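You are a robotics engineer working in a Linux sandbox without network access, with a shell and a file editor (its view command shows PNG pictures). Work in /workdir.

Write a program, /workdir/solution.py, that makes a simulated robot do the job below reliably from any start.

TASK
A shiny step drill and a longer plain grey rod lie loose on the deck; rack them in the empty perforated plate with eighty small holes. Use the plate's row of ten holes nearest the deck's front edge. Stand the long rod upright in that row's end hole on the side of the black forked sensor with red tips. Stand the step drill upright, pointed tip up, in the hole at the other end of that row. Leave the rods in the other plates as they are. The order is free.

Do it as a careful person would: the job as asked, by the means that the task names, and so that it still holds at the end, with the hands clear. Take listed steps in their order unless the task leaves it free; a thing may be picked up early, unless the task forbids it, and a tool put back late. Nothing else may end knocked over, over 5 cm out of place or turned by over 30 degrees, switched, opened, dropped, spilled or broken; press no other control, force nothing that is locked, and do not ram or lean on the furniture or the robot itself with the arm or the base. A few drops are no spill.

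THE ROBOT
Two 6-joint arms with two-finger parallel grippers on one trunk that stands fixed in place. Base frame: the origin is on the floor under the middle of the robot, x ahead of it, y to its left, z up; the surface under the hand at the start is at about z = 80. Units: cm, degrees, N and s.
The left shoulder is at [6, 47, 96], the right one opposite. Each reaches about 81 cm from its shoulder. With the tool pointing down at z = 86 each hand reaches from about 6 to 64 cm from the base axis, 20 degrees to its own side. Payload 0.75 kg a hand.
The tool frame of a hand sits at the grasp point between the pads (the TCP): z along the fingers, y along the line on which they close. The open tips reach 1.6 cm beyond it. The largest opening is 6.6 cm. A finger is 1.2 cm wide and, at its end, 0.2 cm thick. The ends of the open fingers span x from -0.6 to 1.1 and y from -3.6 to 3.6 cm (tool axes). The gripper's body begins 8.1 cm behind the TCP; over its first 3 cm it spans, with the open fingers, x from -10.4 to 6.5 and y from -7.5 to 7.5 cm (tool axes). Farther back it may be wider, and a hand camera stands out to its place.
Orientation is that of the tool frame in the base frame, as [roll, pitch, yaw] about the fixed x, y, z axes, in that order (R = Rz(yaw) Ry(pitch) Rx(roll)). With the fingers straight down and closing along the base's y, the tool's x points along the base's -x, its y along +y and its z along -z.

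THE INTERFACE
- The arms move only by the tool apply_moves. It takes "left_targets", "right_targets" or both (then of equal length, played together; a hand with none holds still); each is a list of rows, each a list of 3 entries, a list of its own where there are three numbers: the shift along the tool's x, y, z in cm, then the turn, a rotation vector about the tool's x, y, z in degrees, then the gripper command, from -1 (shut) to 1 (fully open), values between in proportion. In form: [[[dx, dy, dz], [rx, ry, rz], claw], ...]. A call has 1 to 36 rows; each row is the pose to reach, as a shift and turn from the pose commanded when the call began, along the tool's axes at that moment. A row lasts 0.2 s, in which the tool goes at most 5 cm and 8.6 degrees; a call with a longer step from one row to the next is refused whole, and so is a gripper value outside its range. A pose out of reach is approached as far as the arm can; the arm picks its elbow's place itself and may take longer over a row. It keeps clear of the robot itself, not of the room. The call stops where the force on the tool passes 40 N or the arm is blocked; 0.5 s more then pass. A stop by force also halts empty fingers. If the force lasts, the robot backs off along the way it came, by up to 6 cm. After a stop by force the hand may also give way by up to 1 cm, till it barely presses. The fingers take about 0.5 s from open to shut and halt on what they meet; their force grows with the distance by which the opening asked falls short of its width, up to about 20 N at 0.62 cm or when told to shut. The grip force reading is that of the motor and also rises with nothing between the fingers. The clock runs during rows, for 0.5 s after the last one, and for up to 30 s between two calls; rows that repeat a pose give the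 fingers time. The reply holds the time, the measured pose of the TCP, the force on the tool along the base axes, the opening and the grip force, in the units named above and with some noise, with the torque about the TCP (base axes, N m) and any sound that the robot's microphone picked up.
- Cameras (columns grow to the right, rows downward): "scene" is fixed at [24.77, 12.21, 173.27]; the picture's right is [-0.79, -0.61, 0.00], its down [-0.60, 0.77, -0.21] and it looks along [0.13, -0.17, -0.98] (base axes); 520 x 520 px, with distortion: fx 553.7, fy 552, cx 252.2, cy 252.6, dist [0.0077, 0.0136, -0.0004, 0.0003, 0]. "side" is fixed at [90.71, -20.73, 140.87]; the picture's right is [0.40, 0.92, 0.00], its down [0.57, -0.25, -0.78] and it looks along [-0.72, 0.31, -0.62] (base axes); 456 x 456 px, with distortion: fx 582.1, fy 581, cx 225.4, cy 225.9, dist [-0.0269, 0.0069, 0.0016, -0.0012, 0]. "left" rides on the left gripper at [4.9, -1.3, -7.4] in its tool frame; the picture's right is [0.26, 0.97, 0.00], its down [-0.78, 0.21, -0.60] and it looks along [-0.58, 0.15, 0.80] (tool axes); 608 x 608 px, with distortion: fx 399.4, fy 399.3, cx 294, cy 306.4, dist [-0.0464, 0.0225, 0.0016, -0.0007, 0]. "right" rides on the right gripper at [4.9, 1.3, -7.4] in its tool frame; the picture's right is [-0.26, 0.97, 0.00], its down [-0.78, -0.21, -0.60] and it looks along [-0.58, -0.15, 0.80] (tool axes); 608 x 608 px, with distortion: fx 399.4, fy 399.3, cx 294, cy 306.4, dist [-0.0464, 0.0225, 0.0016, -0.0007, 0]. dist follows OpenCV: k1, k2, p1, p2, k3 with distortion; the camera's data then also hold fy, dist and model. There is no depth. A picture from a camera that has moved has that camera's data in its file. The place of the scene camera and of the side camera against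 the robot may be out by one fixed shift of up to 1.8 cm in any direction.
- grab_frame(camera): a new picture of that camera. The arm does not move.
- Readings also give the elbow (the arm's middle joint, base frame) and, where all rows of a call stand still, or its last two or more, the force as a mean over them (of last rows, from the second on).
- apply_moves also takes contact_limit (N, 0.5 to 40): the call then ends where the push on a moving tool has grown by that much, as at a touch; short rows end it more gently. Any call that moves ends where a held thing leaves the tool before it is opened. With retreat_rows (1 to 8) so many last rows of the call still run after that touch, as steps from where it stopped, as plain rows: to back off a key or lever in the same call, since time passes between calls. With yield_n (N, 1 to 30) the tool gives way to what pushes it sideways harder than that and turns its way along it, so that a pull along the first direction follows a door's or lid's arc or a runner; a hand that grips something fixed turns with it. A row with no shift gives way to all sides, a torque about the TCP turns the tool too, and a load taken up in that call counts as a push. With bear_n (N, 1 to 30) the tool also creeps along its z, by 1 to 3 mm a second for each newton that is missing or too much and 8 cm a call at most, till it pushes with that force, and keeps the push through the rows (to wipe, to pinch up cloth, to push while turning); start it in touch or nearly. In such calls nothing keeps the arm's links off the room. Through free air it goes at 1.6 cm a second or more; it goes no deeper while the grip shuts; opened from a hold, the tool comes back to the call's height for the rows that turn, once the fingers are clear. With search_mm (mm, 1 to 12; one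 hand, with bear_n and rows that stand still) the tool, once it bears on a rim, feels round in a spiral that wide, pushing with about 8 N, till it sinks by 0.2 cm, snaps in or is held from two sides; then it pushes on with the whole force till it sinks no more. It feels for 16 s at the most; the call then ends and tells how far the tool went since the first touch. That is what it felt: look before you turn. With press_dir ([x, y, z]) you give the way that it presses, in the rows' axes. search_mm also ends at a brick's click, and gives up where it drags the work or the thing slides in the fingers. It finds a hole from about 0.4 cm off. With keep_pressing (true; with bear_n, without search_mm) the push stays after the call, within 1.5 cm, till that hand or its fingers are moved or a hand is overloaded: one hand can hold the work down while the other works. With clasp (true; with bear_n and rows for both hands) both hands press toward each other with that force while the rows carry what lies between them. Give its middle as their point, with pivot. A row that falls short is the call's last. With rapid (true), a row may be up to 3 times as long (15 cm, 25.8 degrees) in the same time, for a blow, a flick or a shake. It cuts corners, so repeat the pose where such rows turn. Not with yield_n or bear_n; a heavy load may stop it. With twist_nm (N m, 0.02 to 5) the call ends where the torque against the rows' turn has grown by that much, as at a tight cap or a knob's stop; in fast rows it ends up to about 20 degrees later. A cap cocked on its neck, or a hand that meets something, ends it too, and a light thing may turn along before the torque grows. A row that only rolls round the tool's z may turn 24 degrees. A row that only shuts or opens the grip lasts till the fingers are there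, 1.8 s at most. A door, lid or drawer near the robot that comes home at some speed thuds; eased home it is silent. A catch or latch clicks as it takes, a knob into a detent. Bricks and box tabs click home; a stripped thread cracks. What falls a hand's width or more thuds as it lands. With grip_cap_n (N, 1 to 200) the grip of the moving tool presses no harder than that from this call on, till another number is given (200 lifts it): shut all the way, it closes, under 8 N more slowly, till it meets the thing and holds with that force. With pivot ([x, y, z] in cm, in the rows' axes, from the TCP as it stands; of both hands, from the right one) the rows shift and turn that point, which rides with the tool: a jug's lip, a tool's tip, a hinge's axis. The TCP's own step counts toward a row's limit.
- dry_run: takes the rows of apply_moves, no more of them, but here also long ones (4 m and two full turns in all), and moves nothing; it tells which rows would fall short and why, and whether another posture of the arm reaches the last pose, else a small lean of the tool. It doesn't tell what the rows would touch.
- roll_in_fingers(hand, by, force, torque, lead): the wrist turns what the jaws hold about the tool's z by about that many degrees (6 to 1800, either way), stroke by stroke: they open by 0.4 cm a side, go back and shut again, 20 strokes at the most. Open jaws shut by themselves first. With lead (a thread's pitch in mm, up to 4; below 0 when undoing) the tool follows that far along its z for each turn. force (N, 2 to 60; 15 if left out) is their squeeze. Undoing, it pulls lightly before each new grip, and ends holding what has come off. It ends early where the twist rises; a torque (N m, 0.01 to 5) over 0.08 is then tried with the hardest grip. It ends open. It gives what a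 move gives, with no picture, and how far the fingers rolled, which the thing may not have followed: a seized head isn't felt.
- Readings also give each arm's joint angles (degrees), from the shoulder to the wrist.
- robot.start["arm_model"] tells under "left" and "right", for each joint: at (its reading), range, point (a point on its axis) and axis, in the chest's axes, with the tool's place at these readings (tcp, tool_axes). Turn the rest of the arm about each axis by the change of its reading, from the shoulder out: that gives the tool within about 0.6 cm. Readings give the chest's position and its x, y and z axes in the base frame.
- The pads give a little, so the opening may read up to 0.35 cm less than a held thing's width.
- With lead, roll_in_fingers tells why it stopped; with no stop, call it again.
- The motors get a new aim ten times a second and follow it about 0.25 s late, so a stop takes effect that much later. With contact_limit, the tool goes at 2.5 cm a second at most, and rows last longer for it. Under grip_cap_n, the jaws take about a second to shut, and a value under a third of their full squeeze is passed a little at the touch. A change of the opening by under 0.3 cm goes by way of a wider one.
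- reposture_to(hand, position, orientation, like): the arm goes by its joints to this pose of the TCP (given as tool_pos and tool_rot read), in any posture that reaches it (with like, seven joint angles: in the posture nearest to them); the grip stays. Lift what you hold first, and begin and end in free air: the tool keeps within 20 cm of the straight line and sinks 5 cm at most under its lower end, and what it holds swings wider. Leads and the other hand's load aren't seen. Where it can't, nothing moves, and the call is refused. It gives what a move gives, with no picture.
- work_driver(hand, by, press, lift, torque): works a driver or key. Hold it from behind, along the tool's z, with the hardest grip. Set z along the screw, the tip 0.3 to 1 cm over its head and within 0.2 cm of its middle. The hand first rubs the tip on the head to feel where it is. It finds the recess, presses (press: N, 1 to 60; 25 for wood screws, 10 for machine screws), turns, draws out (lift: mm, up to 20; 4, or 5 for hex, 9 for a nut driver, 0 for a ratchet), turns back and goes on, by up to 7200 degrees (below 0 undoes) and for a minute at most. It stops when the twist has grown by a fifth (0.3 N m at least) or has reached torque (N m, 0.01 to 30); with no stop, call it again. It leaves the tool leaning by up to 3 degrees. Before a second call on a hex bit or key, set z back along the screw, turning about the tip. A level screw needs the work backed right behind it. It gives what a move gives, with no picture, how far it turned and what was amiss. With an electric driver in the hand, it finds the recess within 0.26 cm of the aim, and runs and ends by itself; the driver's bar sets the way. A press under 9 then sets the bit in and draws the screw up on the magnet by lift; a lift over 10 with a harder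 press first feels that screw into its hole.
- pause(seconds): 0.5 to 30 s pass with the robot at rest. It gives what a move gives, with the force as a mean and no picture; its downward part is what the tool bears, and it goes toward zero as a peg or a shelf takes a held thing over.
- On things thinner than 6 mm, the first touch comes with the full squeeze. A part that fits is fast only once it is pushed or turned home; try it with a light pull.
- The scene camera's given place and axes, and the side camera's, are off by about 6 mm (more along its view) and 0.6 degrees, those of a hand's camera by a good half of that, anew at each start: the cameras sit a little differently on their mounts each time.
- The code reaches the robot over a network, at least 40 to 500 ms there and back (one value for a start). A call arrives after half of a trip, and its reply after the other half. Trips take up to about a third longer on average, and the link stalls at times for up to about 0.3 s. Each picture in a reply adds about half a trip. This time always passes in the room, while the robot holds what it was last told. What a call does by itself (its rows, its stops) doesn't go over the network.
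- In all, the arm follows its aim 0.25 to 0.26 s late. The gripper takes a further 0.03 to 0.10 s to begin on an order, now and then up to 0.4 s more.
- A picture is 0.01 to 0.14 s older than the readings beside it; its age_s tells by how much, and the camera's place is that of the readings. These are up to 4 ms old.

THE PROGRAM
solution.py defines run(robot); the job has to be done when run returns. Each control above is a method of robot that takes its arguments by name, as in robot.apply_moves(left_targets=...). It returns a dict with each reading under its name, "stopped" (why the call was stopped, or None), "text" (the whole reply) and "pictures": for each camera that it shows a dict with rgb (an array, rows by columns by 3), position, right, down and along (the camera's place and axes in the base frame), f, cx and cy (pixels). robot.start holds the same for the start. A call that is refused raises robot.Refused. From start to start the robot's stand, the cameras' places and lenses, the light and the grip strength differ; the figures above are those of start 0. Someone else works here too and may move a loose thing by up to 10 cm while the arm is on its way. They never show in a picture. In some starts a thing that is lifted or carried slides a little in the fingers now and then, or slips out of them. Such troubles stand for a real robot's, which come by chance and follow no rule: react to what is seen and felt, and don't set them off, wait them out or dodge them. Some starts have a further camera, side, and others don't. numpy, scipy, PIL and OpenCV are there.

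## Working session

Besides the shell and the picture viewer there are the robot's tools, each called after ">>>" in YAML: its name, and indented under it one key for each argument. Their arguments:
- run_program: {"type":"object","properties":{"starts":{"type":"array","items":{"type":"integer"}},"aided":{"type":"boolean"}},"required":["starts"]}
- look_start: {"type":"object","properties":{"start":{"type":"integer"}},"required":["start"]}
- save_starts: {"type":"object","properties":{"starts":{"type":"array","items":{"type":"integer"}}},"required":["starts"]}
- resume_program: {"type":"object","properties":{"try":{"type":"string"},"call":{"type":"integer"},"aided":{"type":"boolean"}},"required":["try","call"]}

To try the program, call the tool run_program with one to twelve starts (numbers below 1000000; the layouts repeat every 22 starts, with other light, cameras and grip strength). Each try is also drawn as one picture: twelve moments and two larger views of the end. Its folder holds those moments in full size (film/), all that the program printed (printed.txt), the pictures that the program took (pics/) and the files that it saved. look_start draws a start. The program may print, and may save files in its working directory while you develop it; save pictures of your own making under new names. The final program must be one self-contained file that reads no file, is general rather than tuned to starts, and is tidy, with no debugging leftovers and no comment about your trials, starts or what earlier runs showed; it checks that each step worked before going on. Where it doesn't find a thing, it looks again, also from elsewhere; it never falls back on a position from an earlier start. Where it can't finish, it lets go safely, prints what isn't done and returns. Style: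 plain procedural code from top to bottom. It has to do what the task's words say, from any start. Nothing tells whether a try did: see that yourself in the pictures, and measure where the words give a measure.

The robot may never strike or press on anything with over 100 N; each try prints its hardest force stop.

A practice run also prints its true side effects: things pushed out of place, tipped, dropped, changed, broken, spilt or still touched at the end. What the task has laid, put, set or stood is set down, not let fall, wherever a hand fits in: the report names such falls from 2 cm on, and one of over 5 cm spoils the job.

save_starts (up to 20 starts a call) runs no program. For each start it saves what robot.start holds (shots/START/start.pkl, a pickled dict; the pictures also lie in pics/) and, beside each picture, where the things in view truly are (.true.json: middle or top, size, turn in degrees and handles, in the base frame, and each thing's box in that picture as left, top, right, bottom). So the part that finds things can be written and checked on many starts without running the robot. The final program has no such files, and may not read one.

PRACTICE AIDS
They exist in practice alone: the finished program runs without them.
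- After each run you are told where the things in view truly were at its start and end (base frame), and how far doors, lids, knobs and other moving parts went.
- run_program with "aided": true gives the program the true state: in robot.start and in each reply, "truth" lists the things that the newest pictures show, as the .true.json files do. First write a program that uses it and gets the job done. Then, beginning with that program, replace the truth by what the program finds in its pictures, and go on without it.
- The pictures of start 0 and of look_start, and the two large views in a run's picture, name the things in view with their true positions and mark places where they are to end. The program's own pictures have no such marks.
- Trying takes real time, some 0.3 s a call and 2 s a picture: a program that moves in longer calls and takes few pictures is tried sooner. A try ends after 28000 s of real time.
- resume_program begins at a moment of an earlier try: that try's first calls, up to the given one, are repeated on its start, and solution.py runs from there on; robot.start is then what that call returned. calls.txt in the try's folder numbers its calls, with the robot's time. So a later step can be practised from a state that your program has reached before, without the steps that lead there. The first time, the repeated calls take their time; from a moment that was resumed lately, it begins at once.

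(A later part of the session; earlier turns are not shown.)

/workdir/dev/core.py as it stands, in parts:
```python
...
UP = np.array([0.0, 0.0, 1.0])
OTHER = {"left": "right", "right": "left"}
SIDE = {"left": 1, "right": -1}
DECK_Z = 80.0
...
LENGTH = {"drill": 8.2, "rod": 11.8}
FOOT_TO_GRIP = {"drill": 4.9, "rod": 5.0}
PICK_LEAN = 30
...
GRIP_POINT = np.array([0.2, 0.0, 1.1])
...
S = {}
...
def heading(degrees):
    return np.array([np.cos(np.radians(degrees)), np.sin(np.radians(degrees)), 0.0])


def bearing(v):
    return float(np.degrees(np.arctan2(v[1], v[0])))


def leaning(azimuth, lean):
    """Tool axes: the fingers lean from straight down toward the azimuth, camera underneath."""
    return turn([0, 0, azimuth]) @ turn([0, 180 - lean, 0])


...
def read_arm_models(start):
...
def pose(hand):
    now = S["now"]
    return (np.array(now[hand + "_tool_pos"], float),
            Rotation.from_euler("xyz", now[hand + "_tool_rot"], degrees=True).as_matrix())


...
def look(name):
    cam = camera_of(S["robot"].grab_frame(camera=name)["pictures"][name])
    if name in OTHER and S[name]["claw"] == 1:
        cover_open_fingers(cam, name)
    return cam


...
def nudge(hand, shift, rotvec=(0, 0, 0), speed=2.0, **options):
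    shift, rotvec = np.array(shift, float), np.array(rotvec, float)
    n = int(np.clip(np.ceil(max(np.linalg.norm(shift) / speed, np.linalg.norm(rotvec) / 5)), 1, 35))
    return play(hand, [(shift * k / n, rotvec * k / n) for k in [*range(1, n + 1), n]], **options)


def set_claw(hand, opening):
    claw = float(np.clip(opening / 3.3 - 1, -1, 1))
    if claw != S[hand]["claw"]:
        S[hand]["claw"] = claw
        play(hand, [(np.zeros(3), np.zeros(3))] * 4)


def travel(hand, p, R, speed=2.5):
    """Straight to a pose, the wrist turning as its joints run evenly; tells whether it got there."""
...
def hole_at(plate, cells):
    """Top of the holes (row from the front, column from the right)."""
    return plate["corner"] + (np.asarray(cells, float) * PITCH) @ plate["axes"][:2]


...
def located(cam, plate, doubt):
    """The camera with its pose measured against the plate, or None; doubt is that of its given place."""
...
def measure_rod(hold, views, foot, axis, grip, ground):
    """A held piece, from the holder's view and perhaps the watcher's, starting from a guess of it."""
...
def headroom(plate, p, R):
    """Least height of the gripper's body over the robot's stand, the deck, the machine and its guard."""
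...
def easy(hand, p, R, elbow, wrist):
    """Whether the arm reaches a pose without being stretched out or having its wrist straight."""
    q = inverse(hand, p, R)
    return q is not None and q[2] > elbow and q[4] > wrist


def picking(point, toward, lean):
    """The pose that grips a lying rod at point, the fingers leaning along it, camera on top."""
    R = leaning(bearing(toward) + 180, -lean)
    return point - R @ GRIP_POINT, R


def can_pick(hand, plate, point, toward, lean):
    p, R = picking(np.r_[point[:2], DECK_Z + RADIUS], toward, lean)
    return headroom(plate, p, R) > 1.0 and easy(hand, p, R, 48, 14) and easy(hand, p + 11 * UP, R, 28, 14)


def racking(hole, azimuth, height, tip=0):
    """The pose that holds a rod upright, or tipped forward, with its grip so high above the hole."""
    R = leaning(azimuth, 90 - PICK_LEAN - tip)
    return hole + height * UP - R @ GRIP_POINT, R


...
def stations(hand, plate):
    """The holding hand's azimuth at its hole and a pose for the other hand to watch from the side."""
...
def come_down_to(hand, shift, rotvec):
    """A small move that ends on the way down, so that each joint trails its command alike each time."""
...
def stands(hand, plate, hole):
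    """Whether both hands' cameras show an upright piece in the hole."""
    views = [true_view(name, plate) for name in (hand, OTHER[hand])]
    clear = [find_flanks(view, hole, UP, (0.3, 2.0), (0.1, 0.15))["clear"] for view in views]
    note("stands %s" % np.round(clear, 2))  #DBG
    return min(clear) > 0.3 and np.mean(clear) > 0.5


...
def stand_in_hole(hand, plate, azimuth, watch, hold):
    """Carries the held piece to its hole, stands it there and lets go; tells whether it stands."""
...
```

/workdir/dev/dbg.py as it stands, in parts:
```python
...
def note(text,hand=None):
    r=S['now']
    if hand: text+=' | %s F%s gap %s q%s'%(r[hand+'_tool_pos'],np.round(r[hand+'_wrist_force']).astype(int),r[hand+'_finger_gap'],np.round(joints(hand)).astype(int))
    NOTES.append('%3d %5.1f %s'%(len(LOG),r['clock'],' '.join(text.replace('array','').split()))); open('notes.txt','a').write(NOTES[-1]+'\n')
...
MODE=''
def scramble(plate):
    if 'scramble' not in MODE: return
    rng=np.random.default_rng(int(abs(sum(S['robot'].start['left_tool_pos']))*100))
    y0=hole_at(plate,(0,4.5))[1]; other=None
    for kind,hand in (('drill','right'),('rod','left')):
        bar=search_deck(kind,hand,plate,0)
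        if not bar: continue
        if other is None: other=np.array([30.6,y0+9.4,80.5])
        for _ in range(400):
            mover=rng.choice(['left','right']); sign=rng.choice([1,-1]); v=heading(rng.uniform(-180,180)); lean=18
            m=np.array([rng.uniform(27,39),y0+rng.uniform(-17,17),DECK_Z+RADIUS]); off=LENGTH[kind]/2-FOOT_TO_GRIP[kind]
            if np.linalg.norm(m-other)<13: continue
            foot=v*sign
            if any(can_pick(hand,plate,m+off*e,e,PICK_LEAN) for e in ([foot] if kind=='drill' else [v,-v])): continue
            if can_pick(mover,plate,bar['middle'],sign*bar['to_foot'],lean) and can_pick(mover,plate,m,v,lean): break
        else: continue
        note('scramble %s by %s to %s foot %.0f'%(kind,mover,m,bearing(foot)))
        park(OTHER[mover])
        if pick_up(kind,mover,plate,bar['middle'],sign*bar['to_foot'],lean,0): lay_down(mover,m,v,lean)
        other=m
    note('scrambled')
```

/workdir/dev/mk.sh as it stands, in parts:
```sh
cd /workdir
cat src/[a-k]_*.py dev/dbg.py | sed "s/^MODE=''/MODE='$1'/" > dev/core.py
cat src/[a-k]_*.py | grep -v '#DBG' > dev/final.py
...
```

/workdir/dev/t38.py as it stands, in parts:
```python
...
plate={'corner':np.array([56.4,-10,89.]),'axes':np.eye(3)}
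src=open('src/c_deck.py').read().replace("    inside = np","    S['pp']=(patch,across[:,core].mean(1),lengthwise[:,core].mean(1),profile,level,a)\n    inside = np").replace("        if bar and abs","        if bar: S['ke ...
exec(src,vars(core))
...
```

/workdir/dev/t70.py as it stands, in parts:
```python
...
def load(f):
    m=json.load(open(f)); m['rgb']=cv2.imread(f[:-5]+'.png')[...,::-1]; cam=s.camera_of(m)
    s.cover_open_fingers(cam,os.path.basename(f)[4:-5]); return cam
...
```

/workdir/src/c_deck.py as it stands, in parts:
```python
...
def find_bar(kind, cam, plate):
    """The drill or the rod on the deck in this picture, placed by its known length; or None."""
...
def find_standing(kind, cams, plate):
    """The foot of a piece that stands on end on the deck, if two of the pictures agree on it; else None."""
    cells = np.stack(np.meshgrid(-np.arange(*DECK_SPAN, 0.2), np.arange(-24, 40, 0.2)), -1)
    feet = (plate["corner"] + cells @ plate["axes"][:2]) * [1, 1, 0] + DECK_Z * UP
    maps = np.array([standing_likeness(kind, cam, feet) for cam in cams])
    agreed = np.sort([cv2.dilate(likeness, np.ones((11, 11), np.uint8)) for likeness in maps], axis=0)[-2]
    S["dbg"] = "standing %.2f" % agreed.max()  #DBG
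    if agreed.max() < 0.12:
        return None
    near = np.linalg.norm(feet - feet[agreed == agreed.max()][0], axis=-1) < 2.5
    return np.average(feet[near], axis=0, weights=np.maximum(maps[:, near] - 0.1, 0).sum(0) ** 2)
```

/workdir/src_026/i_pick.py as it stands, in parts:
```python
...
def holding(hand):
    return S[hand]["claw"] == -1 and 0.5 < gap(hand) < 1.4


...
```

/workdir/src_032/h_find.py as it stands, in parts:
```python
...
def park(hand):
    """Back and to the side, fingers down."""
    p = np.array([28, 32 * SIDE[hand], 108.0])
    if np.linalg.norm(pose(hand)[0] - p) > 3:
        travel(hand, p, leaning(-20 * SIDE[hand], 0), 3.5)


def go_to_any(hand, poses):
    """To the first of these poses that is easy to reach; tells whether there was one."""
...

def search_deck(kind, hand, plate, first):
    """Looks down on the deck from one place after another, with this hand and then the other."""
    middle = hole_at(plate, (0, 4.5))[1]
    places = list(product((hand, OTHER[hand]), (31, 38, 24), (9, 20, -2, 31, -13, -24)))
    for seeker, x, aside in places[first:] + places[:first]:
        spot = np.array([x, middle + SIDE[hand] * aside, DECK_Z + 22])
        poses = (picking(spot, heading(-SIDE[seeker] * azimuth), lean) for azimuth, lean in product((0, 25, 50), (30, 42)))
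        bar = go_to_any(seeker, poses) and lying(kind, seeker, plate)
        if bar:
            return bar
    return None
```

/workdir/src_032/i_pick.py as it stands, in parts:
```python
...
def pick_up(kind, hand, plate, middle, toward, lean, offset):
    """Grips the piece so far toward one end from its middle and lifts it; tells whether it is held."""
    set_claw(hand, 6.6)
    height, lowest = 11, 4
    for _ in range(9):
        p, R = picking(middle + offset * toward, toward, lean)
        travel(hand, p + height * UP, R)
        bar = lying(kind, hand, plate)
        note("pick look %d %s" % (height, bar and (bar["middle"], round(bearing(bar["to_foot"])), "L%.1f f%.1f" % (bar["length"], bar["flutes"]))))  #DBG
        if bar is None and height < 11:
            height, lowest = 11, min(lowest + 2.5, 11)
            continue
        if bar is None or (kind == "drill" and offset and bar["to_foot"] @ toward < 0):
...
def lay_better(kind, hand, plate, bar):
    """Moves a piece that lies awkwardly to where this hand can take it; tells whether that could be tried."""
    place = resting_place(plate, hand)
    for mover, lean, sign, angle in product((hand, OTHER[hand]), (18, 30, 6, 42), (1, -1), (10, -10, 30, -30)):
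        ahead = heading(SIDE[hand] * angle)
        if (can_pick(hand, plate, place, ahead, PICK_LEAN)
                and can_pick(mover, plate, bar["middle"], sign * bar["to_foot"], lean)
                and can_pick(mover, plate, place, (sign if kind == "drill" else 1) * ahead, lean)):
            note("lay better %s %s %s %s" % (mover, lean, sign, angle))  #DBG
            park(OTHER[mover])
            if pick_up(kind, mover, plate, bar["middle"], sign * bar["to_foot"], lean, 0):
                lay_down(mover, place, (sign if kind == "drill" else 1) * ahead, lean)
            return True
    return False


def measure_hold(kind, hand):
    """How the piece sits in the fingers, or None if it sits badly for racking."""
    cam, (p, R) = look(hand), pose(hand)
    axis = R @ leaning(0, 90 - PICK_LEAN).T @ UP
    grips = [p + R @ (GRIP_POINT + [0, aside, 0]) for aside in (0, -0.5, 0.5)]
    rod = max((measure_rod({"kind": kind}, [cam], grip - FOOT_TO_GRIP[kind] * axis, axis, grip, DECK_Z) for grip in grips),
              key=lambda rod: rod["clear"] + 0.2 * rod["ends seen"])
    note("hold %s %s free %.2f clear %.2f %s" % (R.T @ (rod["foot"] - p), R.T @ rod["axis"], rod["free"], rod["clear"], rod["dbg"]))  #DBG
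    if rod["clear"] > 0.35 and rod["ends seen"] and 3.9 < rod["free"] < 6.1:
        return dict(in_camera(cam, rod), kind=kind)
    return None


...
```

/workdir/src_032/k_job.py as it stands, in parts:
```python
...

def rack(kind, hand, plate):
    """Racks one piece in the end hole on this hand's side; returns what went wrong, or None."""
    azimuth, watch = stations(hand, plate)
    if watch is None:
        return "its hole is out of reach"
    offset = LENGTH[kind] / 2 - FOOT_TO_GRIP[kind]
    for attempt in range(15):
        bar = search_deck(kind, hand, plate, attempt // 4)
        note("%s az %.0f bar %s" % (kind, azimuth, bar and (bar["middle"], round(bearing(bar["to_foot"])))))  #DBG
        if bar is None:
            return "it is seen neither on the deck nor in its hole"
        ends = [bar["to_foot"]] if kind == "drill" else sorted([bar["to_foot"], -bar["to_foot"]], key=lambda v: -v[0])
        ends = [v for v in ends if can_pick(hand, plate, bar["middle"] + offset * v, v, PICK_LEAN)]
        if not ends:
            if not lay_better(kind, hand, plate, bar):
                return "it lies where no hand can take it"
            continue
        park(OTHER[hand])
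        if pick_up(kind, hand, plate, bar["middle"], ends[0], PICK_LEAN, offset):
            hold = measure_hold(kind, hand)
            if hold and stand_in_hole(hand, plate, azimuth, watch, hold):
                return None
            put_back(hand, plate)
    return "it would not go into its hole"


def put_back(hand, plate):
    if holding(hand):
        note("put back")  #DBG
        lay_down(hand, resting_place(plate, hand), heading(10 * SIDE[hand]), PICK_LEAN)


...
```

```bash
cd /workdir && python3 - <<'E'
def sub(p,a,b):
    s=open(p).read(); assert a in s,(p,a); open(p,'w').write(s.replace(a,b,1))
sub('src/c_deck.py','if agreed.max() < 0.12:','if agreed.max() < 0.2:')
s=open('src/h_find.py').read(); i=s.index('def search_deck')
open('src/h_find.py','w').write(s[:i]+'''def search_deck(kind, hand, plate, first):
    """Looks down on the deck from one place after another: the piece if it lies, else its foot if it stands."""
    middle, cams = hole_at(plate, (0, 4.5))[1], []
    places = list(product((hand, OTHER[hand]), (31, 38, 24), (9, 20, -2, 31, -13, -24)))
    if "stand" in MODE and S.get("stood"): places = places[:3]  #DBG
    for seeker, x, aside in places[first:] + places[:first]:
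        spot = np.array([x, middle + SIDE[hand] * aside, DECK_Z + 22])
        poses = (picking(spot, heading(-SIDE[seeker] * azimuth), lean) for azimuth, lean in product((0, 25, 50), (30, 42)))
        if go_to_any(seeker, poses):
            cams.append(look(seeker))
            bar = find_bar(kind, cams[-1], plate)
            if bar:
                return bar, None
    return None, find_standing(kind, cams, plate) if len(cams) > 1 else None


''')
s=open('src/i_pick.py').read(); i=s.index('def measure_hold'); j=s.index('    note("hold')
open('src/i_pick.py','w').write(s[:i]+'''def clearest(kind, cam, grips, axis, ground):
    """The best measure of a piece in one picture, starting from each of these guesses of where it is gripped."""
    rods = [measure_rod({"kind": kind}, [cam], grip - FOOT_TO_GRIP[kind] * axis, axis, grip, ground) for grip in grips]
    return max(rods, key=lambda rod: rod["clear"] + 0.2 * rod["ends seen"])


def pick_standing(kind, hand, plate, foot):
    """Grips a piece that stands on the deck the way it is held over its hole; tells whether it is held."""
    grip, axis = foot + FOOT_TO_GRIP[kind] * UP, UP
    for azimuth in -SIDE[hand] * np.array([55, 75, 35, 95, 15, 115]):
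        ahead = heading(azimuth)
        way = [racking(grip - back * ahead, azimuth, rise) for back, rise in ((9, 17), (9, 2), (0, 0), (0, 11))]
        if all(easy(hand, p, R, 30, 14) and headroom(plate, p, R) > 1.5 for p, R in way):
            break
    else:
        return False
    go_to_any(hand, way)
    for back, rise, doubt in ((9, 2, 3.5), (5.5, 1, 1.4), (2, 0, 0.7)):
        travel(hand, *racking(grip - back * ahead, azimuth, rise), 1.2)
        guesses = [grip + aside * np.cross(UP, ahead) for aside in np.arange(-doubt, doubt + 0.1, 0.7)]
        rod = clearest(kind, look(hand), guesses, axis, DECK_Z - 3)
        note("standing az %d back %.1f foot %s axis %s clear %.2f %s" % (azimuth, back, rod["foot"], rod["axis"], rod["clear"], rod["dbg"]), hand)  #DBG
        if rod["clear"] < 0.35:
            break
        grip, axis = rod["foot"] + FOOT_TO_GRIP[kind] * rod["axis"], rod["axis"]
    else:
        nudge(hand, racking(grip + 0.3 * ahead, azimuth, 0)[0] - pose(hand)[0], speed=0.5)
        set_claw(hand, 0)
        note("shut", hand)  #DBG
    if not holding(hand):
        set_claw(hand, 6.6)
        nudge(hand, -4 * ahead)
    nudge(hand, 11 * UP, speed=1.2)
    return holding(hand)


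def measure_hold(kind, hand):
    """How the piece sits in the fingers, or None if it sits badly for racking."""
    cam, (p, R) = look(hand), pose(hand)
    grips = [p + R @ (GRIP_POINT + [0, aside, 0]) for aside in (0, -0.5, 0.5)]
    rod = clearest(kind, cam, grips, R @ leaning(0, 90 - PICK_LEAN).T @ UP, DECK_Z)
'''+s[j:])
s=open('src/k_job.py').read(); i=s.index('def rack('); j=s.index('def put_back')
open('src/k_job.py','w').write(s[:i]+'''def rack(kind, hand, plate):
    """Racks one piece in the end hole on this hand's side; returns what went wrong, or None."""
    azimuth, watch = stations(hand, plate)
    if watch is None:
        return "its hole is out of reach"
    stand_piece(kind, hand, plate)  #DBG
    offset = LENGTH[kind] / 2 - FOOT_TO_GRIP[kind]
    for attempt in range(15):
        bar, foot = search_deck(kind, hand, plate, attempt // 4)
        note("%s az %.0f bar %s %s %s" % (kind, azimuth, bar and (bar["middle"], round(bearing(bar["to_foot"]))), foot, S.pop("dbg", "")))  #DBG
        S["stood"] = False  #DBG
        if bar:
            ends = [bar["to_foot"]] if kind == "drill" else sorted([bar["to_foot"], -bar["to_foot"]], key=lambda v: -v[0])
            ends = [v for v in ends if can_pick(hand, plate, bar["middle"] + offset * v, v, PICK_LEAN)]
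            if not ends and not lay_better(kind, hand, plate, bar):
                return "it lies where no hand can take it"
            held = bool(ends) and pick_up(kind, hand, plate, bar["middle"], ends[0], PICK_LEAN, offset)
        elif foot is not None:
            held = pick_standing(kind, hand, plate, foot)
        else:
            return "it is seen neither on the deck nor in its hole"
        hold = held and measure_hold(kind, hand)
        if hold and stand_in_hole(hand, plate, azimuth, watch, hold):
            return None
        put_back(hand, plate)
    return "every try to take it up and stand it in its hole failed"


'''+s[j:])
sub('src/i_pick.py','''tells whether it is held."""
    set_claw(hand, 6.6)
    height, lowest''','''tells whether it is held."""
    park(OTHER[hand])
    set_claw(hand, 6.6)
    height, lowest''')
sub('src/i_pick.py','''            park(OTHER[mover])
''','')
sub('dev/dbg.py','bar=search_deck(kind,hand,plate,0)','bar=search_deck(kind,hand,plate,0)[0]')
open('dev/dbg.py','a').write('''
def stand_piece(kind,hand,plate):
    if 'stand' not in MODE: return
    rng=np.random.default_rng(int(abs(sum(S['robot'].start['left_tool_pos']))*100)+len(kind))
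    y0=hole_at(plate,(0,4.5))[1]
    for _ in range(4):
        bar=search_deck(kind,hand,plate,0)[0]
        if not bar: return
        v=bar['to_foot']*(1 if kind=='drill' else np.sign(bar['to_foot'][0])); off=LENGTH[kind]/2-FOOT_TO_GRIP[kind]
        if can_pick(hand,plate,bar['middle'],v,30) and pick_up(kind,hand,plate,bar['middle'],v,30,off): break
    else: return
    hold=measure_hold(kind,hand)
    if not hold: return put_back(hand,plate)
    for _ in range(200):
        foot=np.array([rng.uniform(29,40),y0+SIDE[hand]*rng.uniform(3,15),DECK_Z]); az=-SIDE[hand]*rng.uniform(20,60)
        way=[racking(foot-b*heading(az),az,h) for b,h in ((0,16),(0,5),(5,5))]
        if all(easy(hand,p,R,30,14) and headroom(plate,p,R)>1.5 for p,R in way): break
    travel(hand,*way[0]); travel(hand,*racking(foot,az,hold['free']+2.5))
    cam=look(hand); true=located(cam,plate,3.0) or cam
    if holding(hand):
        come_down_to(hand,np.zeros(3),np.degrees(np.cross(hold['axis']@true['axes'],UP)))
        nudge(hand,-3.6*UP,speed=0.2)
    set_claw(hand,1.6); set_claw(hand,5); nudge(hand,-5*heading(az),speed=1); nudge(hand,14*UP)
    note('stood %s at %s located %s'%(kind,foot,true is not cam),hand); S['stood']=True
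''')
E
sh dev/mk.sh stand; sed -n '/^def put_back/,/^def run/p' src/k_job.py; python3 - <<'E'
import sys,pickle,numpy as np
sys.path.insert(0,'/workdir/dev'); import core as s
s.read_arm_models(pickle.load(open('/workdir/runs/030_start200/start.pkl','rb')))
for y0 in (0,-10):
  plate={'corner':np.array([56.4,-7.2+y0,89]),'axes':np.eye(3)}
  for hand in ('right','left'):
    print(y0,hand)
    for x in (24,28,32,36,40,44):
        row=[]
        for a in (-12,-6,0,6,12,18,24):
            grip=np.array([x,y0+s.SIDE[hand]*a,84.9]); ok='-'
            for az in -s.SIDE[hand]*np.array([55,75,35,95,15,115]):
                way=[s.racking(grip-b*s.heading(az),az,r) for b,r in ((9,17),(9,2),(0,0),(0,11))]
                if all(s.easy(hand,p,R,30,14) and s.headroom(plate,p,R)>1.5 for p,R in way): ok=abs(az); break
            row.append('%4s'%ok)
        print('  ',x,''.join(row))
E
```

```text
def put_back(hand, plate):
    if holding(hand):
        note("put back")  #DBG
        lay_down(hand, resting_place(plate, hand), heading(10 * SIDE[hand]), PICK_LEAN)


def run(robot):
0 right
   24   95  95  95  75  75  75  75
   28   55  55  55  75  75  75  75
   32   55  35  75  75  75  75  75
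   36   75  75  75  75  75  55  55
   40   75  75  75  75  55  55  55
   44   35  35  35  35  55  55  55
0 left
   24   95  95  95  75  75  75  75
   28   55  55  55  75  75  75  75
   32   55  35  75  75  75  75  75
   36   75  75  75  75  75  55  55
   40   75  75  75  75  55  55  55
   44   35  35  35  35  55  55  55
-10 right
   24   95  75  75  75  75  75  75
   28   55  55  75  75  75  75  75
   32   75  75  75  75  75  55  55
   36   75  75  75  55  55  55  55
   40   75  75  75  55  55  55  55
   44   35  35  55  55  55  55  55
-10 left
   24   95  95  95  95  95  75  75
   28   55  55  55  55  55  75  75
   32   55  55  35  75  75  75  75
   36   55  35  75  75  75  75  75
   40    -  75  75  75  75  75  55
   44    -  35  35  35  35  35  55
```

>>> run_program:
  starts: [0,1,2,4]
  aided: false

```text
start 0: the program ran to its end; ended at 293 s after 163 calls; force stops 1, the hardest at 40 N; side effects: none; picture: runs/033_start0/film.png
truly, at the start (base frame, cm): long carbide rod middle [30.6, 10.0, 80.5], turned -90.0 degrees; plate D row 1 hole 1 top [56.2, 8.3, 86.5], turned -89.0 degrees; step drill middle [32.4, -8.0, 80.5], turned -90.0 degrees; plate D row 1 hole 10 top [56.4, -7.2, 86.5], turned -89.0 degrees; eighty-hole perforated plate middle [62.4, 0.6, 87.6], turned -89.0 degrees; jaws drawer middle [40.2, 23.5, 68.7], slid to 0.0 (shut 0.0, open 42.0); green start button middle [48.6, -38.5, 85.0], slid to -0.0 (shut 0.0, open 0.4)
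truly, at the end (base frame, cm): long carbide rod middle [35.8, 3.3, 85.9], turned 47.0 degrees; plate D row 1 hole 1 top [56.2, 8.3, 86.5], turned -89.0 degrees; step drill middle [36.5, -5.8, 84.1], turned 113.0 degrees; plate D row 1 hole 10 top [56.4, -7.2, 86.5], turned -89.0 degrees; green start button middle [48.6, -38.5, 85.0], slid to -0.0 (shut 0.0, open 0.4); black stop button middle [48.6, -43.5, 85.0], slid to -0.0 (shut 0.0, open 0.4); blue count clear button middle [48.6, -48.5, 85.0], slid to -0.0 (shut 0.0, open 0.4); cell light switch middle [48.2, -55.6, 85.2], turned to 90.0 degrees (shut 0.0, open 90.0); jaws drawer middle [40.2, 23.5, 68.7], slid to 0.0 (shut 0.0, open 42.0)
truly, parts that move: jaws drawer slides from 0 (shut) to 420 (open) mm: 0 at the start, 0 to 0 on the way, 0 at the end; green start button slides from 0 (shut) to 4 (open) mm: -0 at the start, -0 to -0 on the way, -0 at the end; black stop button slides from 0 (shut) to 4 (open) mm: -0 at the start, -0 to -0 on the way, -0 at the end; blue count clear button slides from 0 (shut) to 4 (open) mm: -0 at the start, -0 to -0 on the way, -0 at the end; cell light switch turns from 0 (shut) to 90 (open) degrees: 90 at the start, 90 to 90 on the way, 90 at the end; console emergency stop slides from 0 (shut) to 8 (open) mm: 0 at the start, 0 to 0 on the way, 0 at the end; main switch turns from 0 (shut) to 90 (open) degrees: 90 at the start, 90 to 90 on the way, 90 at the end; collets drawer slides from 0 (shut) to 420 (open) mm: 0 at the start, 0 to 0 on the way, 0 at the end
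The drill is not racked: it lies where no hand can take it.
The rod is not racked: it is seen neither on the deck nor in its hole.

start 1: the program ran to its end; ended at 289 s after 159 calls; force stops 0; side effects: none; picture: runs/033_start1/film.png
truly, at the start (base frame, cm): long carbide rod middle [30.6, 0.0, 80.5], turned -90.0 degrees; plate D row 1 hole 1 top [56.2, -1.8, 86.5], turned -89.0 degrees; step drill middle [32.4, -18.0, 80.5], turned -90.0 degrees; plate D row 1 hole 10 top [56.4, -17.2, 86.5], turned -89.0 degrees; eighty-hole perforated plate middle [62.4, -9.4, 87.6], turned -89.0 degrees; jaws drawer middle [40.2, 13.5, 68.7], slid to 0.0 (shut 0.0, open 42.0); green start button middle [48.6, -48.5, 85.0], slid to -0.0 (shut 0.0, open 0.4)
truly, at the end (base frame, cm): long carbide rod middle [34.9, 0.0, 85.9], turned 53.0 degrees; plate D row 1 hole 1 top [56.2, -1.8, 86.5], turned -89.0 degrees; step drill middle [56.4, -17.3, 90.6], turned 36.0 degrees; plate D row 1 hole 10 top [56.4, -17.2, 86.5], turned -89.0 degrees; green start button middle [48.6, -48.5, 85.0], slid to -0.0 (shut 0.0, open 0.4); black stop button middle [48.6, -53.5, 85.0], slid to -0.0 (shut 0.0, open 0.4); blue count clear button middle [48.6, -58.5, 85.0], slid to -0.0 (shut 0.0, open 0.4); jaws drawer middle [40.2, 13.5, 68.7], slid to 0.0 (shut 0.0, open 42.0)
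truly, parts that move: jaws drawer slides from 0 (shut) to 420 (open) mm: 0 at the start, 0 to 0 on the way, 0 at the end; green start button slides from 0 (shut) to 4 (open) mm: -0 at the start, -0 to -0 on the way, -0 at the end; black stop button slides from 0 (shut) to 4 (open) mm: -0 at the start, -0 to -0 on the way, -0 at the end; cell light switch turns from 0 (shut) to 90 (open) degrees: 90 at the start, 90 to 90 on the way, 90 at the end; blue count clear button slides from 0 (shut) to 4 (open) mm: -0 at the start, -0 to -0 on the way, -0 at the end; console emergency stop slides from 0 (shut) to 8 (open) mm: 0 at the start, 0 to 0 on the way, 0 at the end
The piece slipped out of the right hand.
The drill stands in its hole.
The rod is not racked: it is seen neither on the deck nor in its hole.

start 2: the program ran to its end; ended at 326 s after 207 calls; force stops 0; side effects: none; picture: runs/033_start2/film.png
truly, at the start (base frame, cm): long carbide rod middle [30.6, 5.0, 80.5], turned -90.0 degrees; plate D row 1 hole 1 top [56.2, 3.2, 86.5], turned -89.0 degrees; step drill middle [32.4, -13.0, 80.5], turned -90.0 degrees; plate D row 1 hole 10 top [56.4, -12.2, 86.5], turned -89.0 degrees; green start button middle [48.6, -43.5, 85.0], slid to -0.0 (shut 0.0, open 0.4); eighty-hole perforated plate middle [62.4, -4.4, 87.6], turned -89.0 degrees; black stop button middle [48.6, -48.5, 85.0], slid to -0.0 (shut 0.0, open 0.4); jaws drawer middle [40.2, 18.5, 68.7], slid to 0.0 (shut 0.0, open 42.0)
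truly, at the end (base frame, cm): long carbide rod middle [36.3, 0.6, 85.9], turned 10.0 degrees; plate D row 1 hole 1 top [56.2, 3.2, 86.5], turned -89.0 degrees; step drill middle [56.4, -12.2, 90.6], turned 163.0 degrees; plate D row 1 hole 10 top [56.4, -12.2, 86.5], turned -89.0 degrees; green start button middle [48.6, -43.5, 85.0], slid to -0.0 (shut 0.0, open 0.4); black stop button middle [48.6, -48.5, 85.0], slid to -0.0 (shut 0.0, open 0.4); blue count clear button middle [48.6, -53.5, 85.0], slid to -0.0 (shut 0.0, open 0.4); console emergency stop middle [46.9, -65.0, 93.5], slid to 0.0 (shut 0.0, open 0.8); cell light switch middle [48.1, -60.6, 85.2], turned to 90.0 degrees (shut 0.0, open 90.0); jaws drawer middle [40.2, 18.5, 68.7], slid to 0.0 (shut 0.0, open 42.0)
truly, parts that move: green start button slides from 0 (shut) to 4 (open) mm: -0 at the start, -0 to -0 on the way, -0 at the end; black stop button slides from 0 (shut) to 4 (open) mm: -0 at the start, -0 to -0 on the way, -0 at the end; jaws drawer slides from 0 (shut) to 420 (open) mm: 0 at the start, 0 to 0 on the way, 0 at the end; console emergency stop slides from 0 (shut) to 8 (open) mm: 0 at the start, 0 to 0 on the way, 0 at the end; blue count clear button slides from 0 (shut) to 4 (open) mm: -0 at the start, -0 to -0 on the way, -0 at the end; cell light switch turns from 0 (shut) to 90 (open) degrees: 90 at the start, 90 to 90 on the way, 90 at the end
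The piece slipped out of the right hand.
The piece slipped out of the right hand.
The piece slipped out of the right hand.
The piece slipped out of the right hand.
The drill stands in its hole.
The piece slipped out of the left hand.
The piece slipped out of the left hand.
The rod is not racked: it is seen neither on the deck nor in its hole.

start 4: the program ran to its end; ended at 1051 s after 677 calls; force stops 0; side effects: none; picture: runs/033_start4/film.png
truly, at the start (base frame, cm): long carbide rod middle [30.6, 0.0, 80.5], turned -90.0 degrees; plate D row 1 hole 1 top [56.2, -1.8, 86.5], turned -89.0 degrees; step drill middle [32.4, -18.0, 80.5], turned -90.0 degrees; plate D row 1 hole 10 top [56.4, -17.2, 86.5], turned -89.0 degrees; eighty-hole perforated plate middle [62.4, -9.4, 87.6], turned -89.0 degrees; jaws drawer middle [40.2, 13.5, 68.7], slid to 0.0 (shut 0.0, open 42.0)
truly, at the end (base frame, cm): long carbide rod middle [56.2, -1.7, 92.4], turned -175.0 degrees; plate D row 1 hole 1 top [56.2, -1.8, 86.5], turned -89.0 degrees; step drill middle [56.4, -17.2, 90.6], turned 71.0 degrees; plate D row 1 hole 10 top [56.4, -17.2, 86.5], turned -89.0 degrees; green start button middle [48.6, -48.5, 85.0], slid to -0.0 (shut 0.0, open 0.4); black stop button middle [48.6, -53.5, 85.0], slid to -0.0 (shut 0.0, open 0.4); blue count clear button middle [48.6, -58.5, 85.0], slid to -0.0 (shut 0.0, open 0.4); console emergency stop middle [46.9, -70.0, 93.5], slid to 0.0 (shut 0.0, open 0.8)
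truly, parts that move: jaws drawer slides from 0 (shut) to 420 (open) mm: 0 at the start, 0 to 0 on the way, 0 at the end; black stop button slides from 0 (shut) to 4 (open) mm: -0 at the start, -0 to -0 on the way, -0 at the end; blue count clear button slides from 0 (shut) to 4 (open) mm: -0 at the start, -0 to -0 on the way, -0 at the end; console emergency stop slides from 0 (shut) to 8 (open) mm: 0 at the start, 0 to 0 on the way, 0 at the end; narrow cupboard door turns from 0 (shut) to 100 (open) degrees: 0 at the start, 0 to 0 on the way, 0 at the end; cell light switch turns from 0 (shut) to 90 (open) degrees: 90 at the start, 90 to 90 on the way, 90 at the end; green start button slides from 0 (shut) to 4 (open) mm: -0 at the start, -0 to -0 on the way, -0 at the end; main switch turns from 0 (shut) to 90 (open) degrees: 90 at the start, 90 to 90 on the way, 90 at the end
The drill stands in its hole.
The rod stands in its hole.
```

```bash
cd /workdir && for d in runs/033_*; do echo == $d; grep -E "stood| az |shut|hold |STOP|put back|stands" $d/notes.txt | sed 's/ q\[.*//' | cut -c1-190; done
```

```text
== runs/033_start0
  0   0.0 view [ 24.77 12.21 173.27] [56.36 -7.51 89. ] left cells 80 open 80 shut 0 margin 7.9
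 16  29.8 shut | [31.84, -8.03, 81.81] F[-1 -4 -1] gap 0.98
 18  32.6 hold [ 3.85 -0.3 4.26] [-0.88 -0. -0.48] free 4.72 clear 1.00 end -0.02 0.73
 29  59.0 stood drill at [37.37 -5.52 80. ] located False | [31.9, -8.44, 96.89] F[ 1 0 -10] gap 5.0
 40  77.6 drill az -12 bar None [37.2 -6.86 80. ] standing 0.46
 45  88.3 standing az 75 back 9.0 foot [39.82 -7.54 80. ] axis [0. 0. 1.] clear 0.02 end 0.60 0.05 | [34.82, -16.43, 87.94] F[1 0 6] gap 6.6
113 204.3 drill az -12 bar (([43.52, -5.39, 81.46]), 101) None end 0.00 0.01
124 218.5 STOP stopped in row 1 (left hand): the force on the tool passed its limit at 40 N (the readings are from after the stop); the commanded pose is now the mea | [31.27, 11.63, 81.08] 
124 218.5 shut | [31.27, 11.63, 81.08] F[ 0 -1 -1] gap 2.87
138 239.9 shut | [31.47, 11.82, 81.04] F[-4 8 15] gap 1.04
140 242.7 hold [4.52 0.08 3.93] [-0.86 0.01 -0.51] free 5.17 clear 0.99 end 0.00 1.29
151 269.0 stood rod at [37.07 5.65 80. ] located False | [31.83, 8.94, 97.69] F[ 1 0 -9] gap 5.05
161 286.6 rod az -11 bar None None standing 0.00
== runs/033_start1
  0   0.0 view [ 48.78 -12.06 172.92] [ 57.6 -16.89 89. ] left cells 78 open 76 shut 0 margin 6.7
 17  33.0 shut | [30.02, -17.66, 81.29] F[ 0 -1 0] gap 1.01
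 18  36.0 STOP stopped in row 11 (right hand): the held thing left the tool; the commanded pose is now the measured one | [29.88, -17.84, 91.07] F[0 2 5] gap 0.0
 31  55.8 shut | [28.97, -18.06, 81.28] F[-1 -1 1] gap 1.01
 33  58.7 hold [ 4.76 -0.08 3.32] [-0.85 0.01 -0.52] free 5.05 clear 1.00 end 0.00 0.67
 45  89.9 stood drill at [ 36.57 -19.09 80. ] located False | [31.43, -22.67, 97.78] F[ 1 2 -8] gap 5.0
 53 106.6 drill az -21 bar None [ 36.22 -16.75 80. ] standing 0.37
 58 118.5 standing az 55 back 9.0 foot [ 38.27 -18.66 79.43] axis [0.03 0.05 1. ] clear 1.00 end 0.06 0.60 | [30.72, -24.73, 88.29] F[2 0 8] gap 6.61
 60 120.6 standing az 55 back 5.5 foot [ 37.72 -18.87 79.81] axis [0.02 0.04 1. ] clear 0.99 end 0.08 0.63 | [34.22, -23.6, 85.78] F[-9 -3 7] gap 6.61
 62 122.4 standing az 55 back 2.0 foot [ 37.31 -19.17 80. ] axis [-0.02 0. 1. ] clear 0.98 end -0.08 0.47 | [36.28, -21.25, 85.47] F[-7 -6 5] gap 6.61
 64 126.6 shut | [37.1, -19.56, 85.61] F[-4 -5 5] gap 0.97
 66 129.5 hold [4.51 0. 3.08] [-0.87 0. -0.5 ] free 4.72 clear 0.80 end 0.02 0.65
117 198.2 stands [0.76 1. ]
133 230.0 shut | [30.3, 0.66, 81.2] F[-1 1 0] gap 0.99
135 233.0 hold [ 4.74 -0.09 3.76] [-0.87 0. -0.49] free 5.26 clear 1.00 end 0.00 1.20
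146 261.0 stood rod at [35.11 1.21 80. ] located False | [30.43, 5.39, 97.47] F[ -1 1 -10] gap 5.0
157 281.2 rod az -15 bar None None standing 0.00
== runs/033_start2
  0   0.0 view [ 52.55 -11.29 171.08] [ 55.75 -11.54 89. ] left cells 76 open 74 shut 0 margin 6.4
 17  32.5 shut | [31.54, -13.22, 81.93] F[ 0 -1 0] gap 1.0
 30  52.3 shut | [28.34, -12.99, 82.02] F[-1 -1 1] gap 0.96
 31  54.5 STOP stopped in row 8 (right hand): the held thing left the tool; the commanded pose is now the measured one | [28.19, -13.16, 88.23] F[1 2 6] gap 0.0
 54  83.8 shut | [26.03, -6.54, 81.69] F[0 0 0] gap 1.0
 55  86.2 STOP stopped in row 9 (right hand): the held thing left the tool; the commanded pose is now the measured one | [26.03, -6.7, 89.0] F[0 1 7] gap 0.0
 59  91.3 drill az -21 bar (([28.26, -8.53, 81.1 ]), 35) None
 68 105.2 shut | [26.16, -7.46, 81.68] F[-2 -1 0] gap 1.0
 69 107.7 STOP stopped in row 10 (right hand): the held thing left the tool; the commanded pose is now the measured one | [26.12, -7.67, 89.25] F[1 2 6] gap 0.0
 73 113.0 drill az -21 bar (([28.63, -9.47, 81.1 ]), 37) None
 82 127.2 shut | [26.63, -8.46, 81.68] F[-1 1 0] gap 1.0
 84 130.1 hold [4.4 0.05 3.26] [-0.87 0.02 -0.49] free 4.72 clear 1.00 end 0.00 0.65
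138 196.0 stands [0.78 1. ]
154 226.9 shut | [31.58, 7.57, 81.25] F[0 0 1] gap 1.04
155 229.8 STOP stopped in row 11 (left hand): the held thing left the tool; the commanded pose is now the measured one | [31.5, 7.69, 90.3] F[ 2 -3 6] gap 0.0
169 249.4 shut | [32.13, 9.26, 81.23] F[ 0 -1 -1] gap 1.0
170 252.7 STOP stopped in row 11 (left hand): the held thing left the tool; the commanded pose is now the measured one | [31.98, 9.63, 90.91] F[1 1 0] gap 0.0
183 270.7 shut | [33.24, 9.52, 81.2] F[ 2 -7 0] gap 1.04
185 273.6 hold [ 4.78 -0.19 4.29] [-0.84 0.01 -0.54] free 5.57 clear 1.00 end -0.02 1.00
196 301.1 stood rod at [38.5 2.94 80. ] located False | [33.82, 7.26, 98.12] F[ 0 2 -8] gap 5.03
205 318.8 rod az -11 bar None None standing 0.04
== runs/033_start4
  0   0.0 view [ 4.37 3.77 169.39] [ 56.21 -17.39 89. ] None cells 80 open 80 shut 0 margin 7.9
 17  29.5 shut | [30.05, -16.85, 81.69] F[-1 -2 0] gap 0.99
 19  32.3 hold [ 4.04 -0.14 3.69] [-0.87 -0.01 -0.49] free 4.62 clear 1.00 end 0.00 0.70
 30  57.5 stood drill at [ 35.23 -18.28 80. ] located False | [31.51, -23.5, 97.35] F[ 3 0 -9] gap 4.99
 39  71.2 drill az -22 bar None [ 36.37 -17.19 80. ] standing 0.43
 43  81.5 standing az 55 back 9.0 foot [ 36.02 -17.26 79.82] axis [0.04 0.01 1. ] clear 1.00 end 0.04 0.62 | [31.01, -25.13, 88.39] F[ 2 -1 6] gap 6.58
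 45  83.2 standing az 55 back 5.5 foot [ 35.81 -17.49 80.13] axis [ 0.03 -0. 1. ] clear 0.97 end 0.04 0.59 | [32.15, -22.74, 86.18] F[-6 -6 6] gap 6.58
 47  84.7 standing az 55 back 2.0 foot [ 35.7 -17.73 80.25] axis [ 0.01 -0.02 1. ] clear 0.95 end 0.02 0.48 | [34.25, -19.8, 85.81] F[-7 -8 6] gap 6.58
 49  88.4 shut | [35.58, -18.27, 85.86] F[-5 -6 5] gap 0.99
 51  91.2 hold [ 4.51 -0.26 2.99] [-0.88 0.01 -0.48] free 4.69 clear 0.72 end 0.02 0.59
114 159.6 stands [0.49 1. ]
142 199.2 shut | [34.55, 9.44, 81.77] F[ 1 -3 0] gap 0.99
144 202.0 hold [4.45 0.1 3.86] [-0.86 -0.01 -0.51] free 5.06 clear 1.00 end -0.04 1.16
155 228.3 stood rod at [38.67 2.44 80. ] located False | [34.19, 6.84, 97.76] F[ 0 1 -8] gap 5.02
166 246.3 rod az -16 bar None [37.54 3.87 80. ] standing 0.46
171 256.6 standing az -75 back 9.0 foot [37.01 3.66 80. ] axis [ 0.04 -0.04 1. ] clear 0.48 end 0.86 0.39 | [35.06, 13.4, 87.94] F[-2 1 5] gap 6.61
173 258.5 standing az -75 back 5.5 foot [37.03 3.52 80.69] axis [ 0.06 -0.07 1. ] clear 0.02 end 0.70 0.40 | [35.24, 9.81, 86.49] F[-8 9 3] gap 6.61
243 362.1 rod az -16 bar None [37.27 3.71 80. ] standing 0.57
249 378.3 standing az -75 back 9.0 foot [36.96 3.61 78. ] axis [ 0.04 -0.03 1. ] clear 0.51 end -2.00 0.61 | [34.97, 13.24, 87.71] F[ 4 -1 6] gap 6.61
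251 380.0 standing az -75 back 5.5 foot [36.19 3.46 76.65] axis [-0.01 -0.05 1. ] clear 0.01 end 0.02 0.55 | [35.13, 9.76, 84.31] F[-7 7 6] gap 6.61
320 483.1 rod az -16 bar None [37.27 3.66 80. ] standing 0.59
326 499.2 standing az -75 back 9.0 foot [36.93 3.61 78. ] axis [ 0.04 -0.01 1. ] clear 0.26 end -2.00 0.59 | [34.93, 13.21, 87.74] F[ 3 -1 6] gap 6.61
394 601.1 rod az -16 bar None [37.35 3.79 80. ] standing 0.64
400 617.2 standing az -75 back 9.0 foot [37.96 3.95 79.46] axis [0.03 0.01 1. ] clear 0.02 end 0.00 0.54 | [35.05, 13.19, 87.68] F[ 2 -2 5] gap 6.61
470 726.8 rod az -16 bar None [37.3 3.75 80. ] standing 0.66
475 737.8 standing az -75 back 9.0 foot [36.02 3.4 80. ] axis [0.02 0. 1. ] clear 0.03 end 0.02 0.54 | [34.88, 13.19, 88.05] F[ 4 -2 6] gap 6.61
545 848.0 rod az -16 bar None [37.27 3.72 80. ] standing 0.66
550 859.3 standing az -75 back 9.0 foot [38.02 3.84 79.82] axis [0.02 0.01 1. ] clear 0.03 end 0.00 0.50 | [34.9, 13.22, 88.07] F[ 3 -1 5] gap 6.61
621 971.9 rod az -16 bar None [37.24 3.65 80. ] standing 0.60
626 983.0 standing az -75 back 9.0 foot [37.02 3.5 80. ] axis [ 0.04 -0.04 1. ] clear 0.50 end 0.92 0.36 | [34.8, 13.15, 87.94] F[ 3 -3 7] gap 6.61
628 984.7 standing az -75 back 5.5 foot [37.18 3.18 81.8 ] axis [ 0.05 -0.06 1. ] clear 0.55 end -1.06 0.35 | [35.08, 9.8, 86.41] F[-8 9 5] gap 6.61
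630 986.3 standing az -75 back 2.0 foot [37.85 1.01 80.91] axis [0.01 0.06 1. ] clear 1.00 end 0.04 1.08 | [36.84, 5.62, 87.54] F[-9 9 3] gap 6.61
632 990.5 shut | [37.77, 1.78, 86.46] F[-6 6 5] gap 1.04
634 993.3 hold [ 4.42 -0. 3.36] [-0.85 0.01 -0.52] free 4.78 clear 0.91 end 0.00 1.20
674 1041.9 stands [0.84 0.68]
```

```bash
cd /workdir && sed -n '/^12[0-5] /p' runs/033_start0/notes.txt | cut -c1-150; python3 - <<'E'
import glob,json,os,cv2,numpy as np
def pic(d,call):
    grabs=[int(l.split()[0]) for l in open(d+'/calls.txt') if 'grab' in l]
    fs=[f for f in sorted(glob.glob(d+'/pics/*.png')) if int(os.path.basename(f)[:3])>0]
    fs.sort(key=lambda f:int(os.path.basename(f).split('_')[0]))
    k=max(i for i,g in enumerate(grabs) if g<=call); return fs,k
T=[]
for d,call,off in (('0',45,0),('4',171,0),('4',173,0),('1',58,0),('0',161,-2),('0',161,-1),('0',161,0),('2',205,-2)):
    fs,k=pic('runs/033_start'+d,call); f=fs[k+off]; m=json.load(open(f[:-4]+'.json'))
    im=cv2.resize(cv2.imread(f),(340,340),interpolation=cv2.INTER_AREA)
    cv2.putText(im,d+' '+os.path.basename(f)[:-4]+' %s'%np.round(m['position']).astype(int),(4,16),0,0.5,(0,255,255),1); T.append(im)
cv2.imwrite('pics/f033.png',np.vstack([np.hstack(T[i:i+4]) for i in range(0,8,4)]))
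E
```

```text
120 211.3 pick look 4 (([31.02, 11.54, 80.37]), 1, 'L11.7 f1.2')
123 217.6 touch -0.15 | [31.26, 11.56, 81.08] F[-4 -1 16] gap 3.69 q[ 67 26 112 -47 40 -76]
124 218.5 STOP stopped in row 1 (left hand): the force on the tool passed its limit at 40 N (the readings are from after the stop); the commanded pose
124 218.5 shut | [31.27, 11.63, 81.08] F[ 0 -1 -1] gap 2.87 q[ 67 26 112 -47 40 -76]
```

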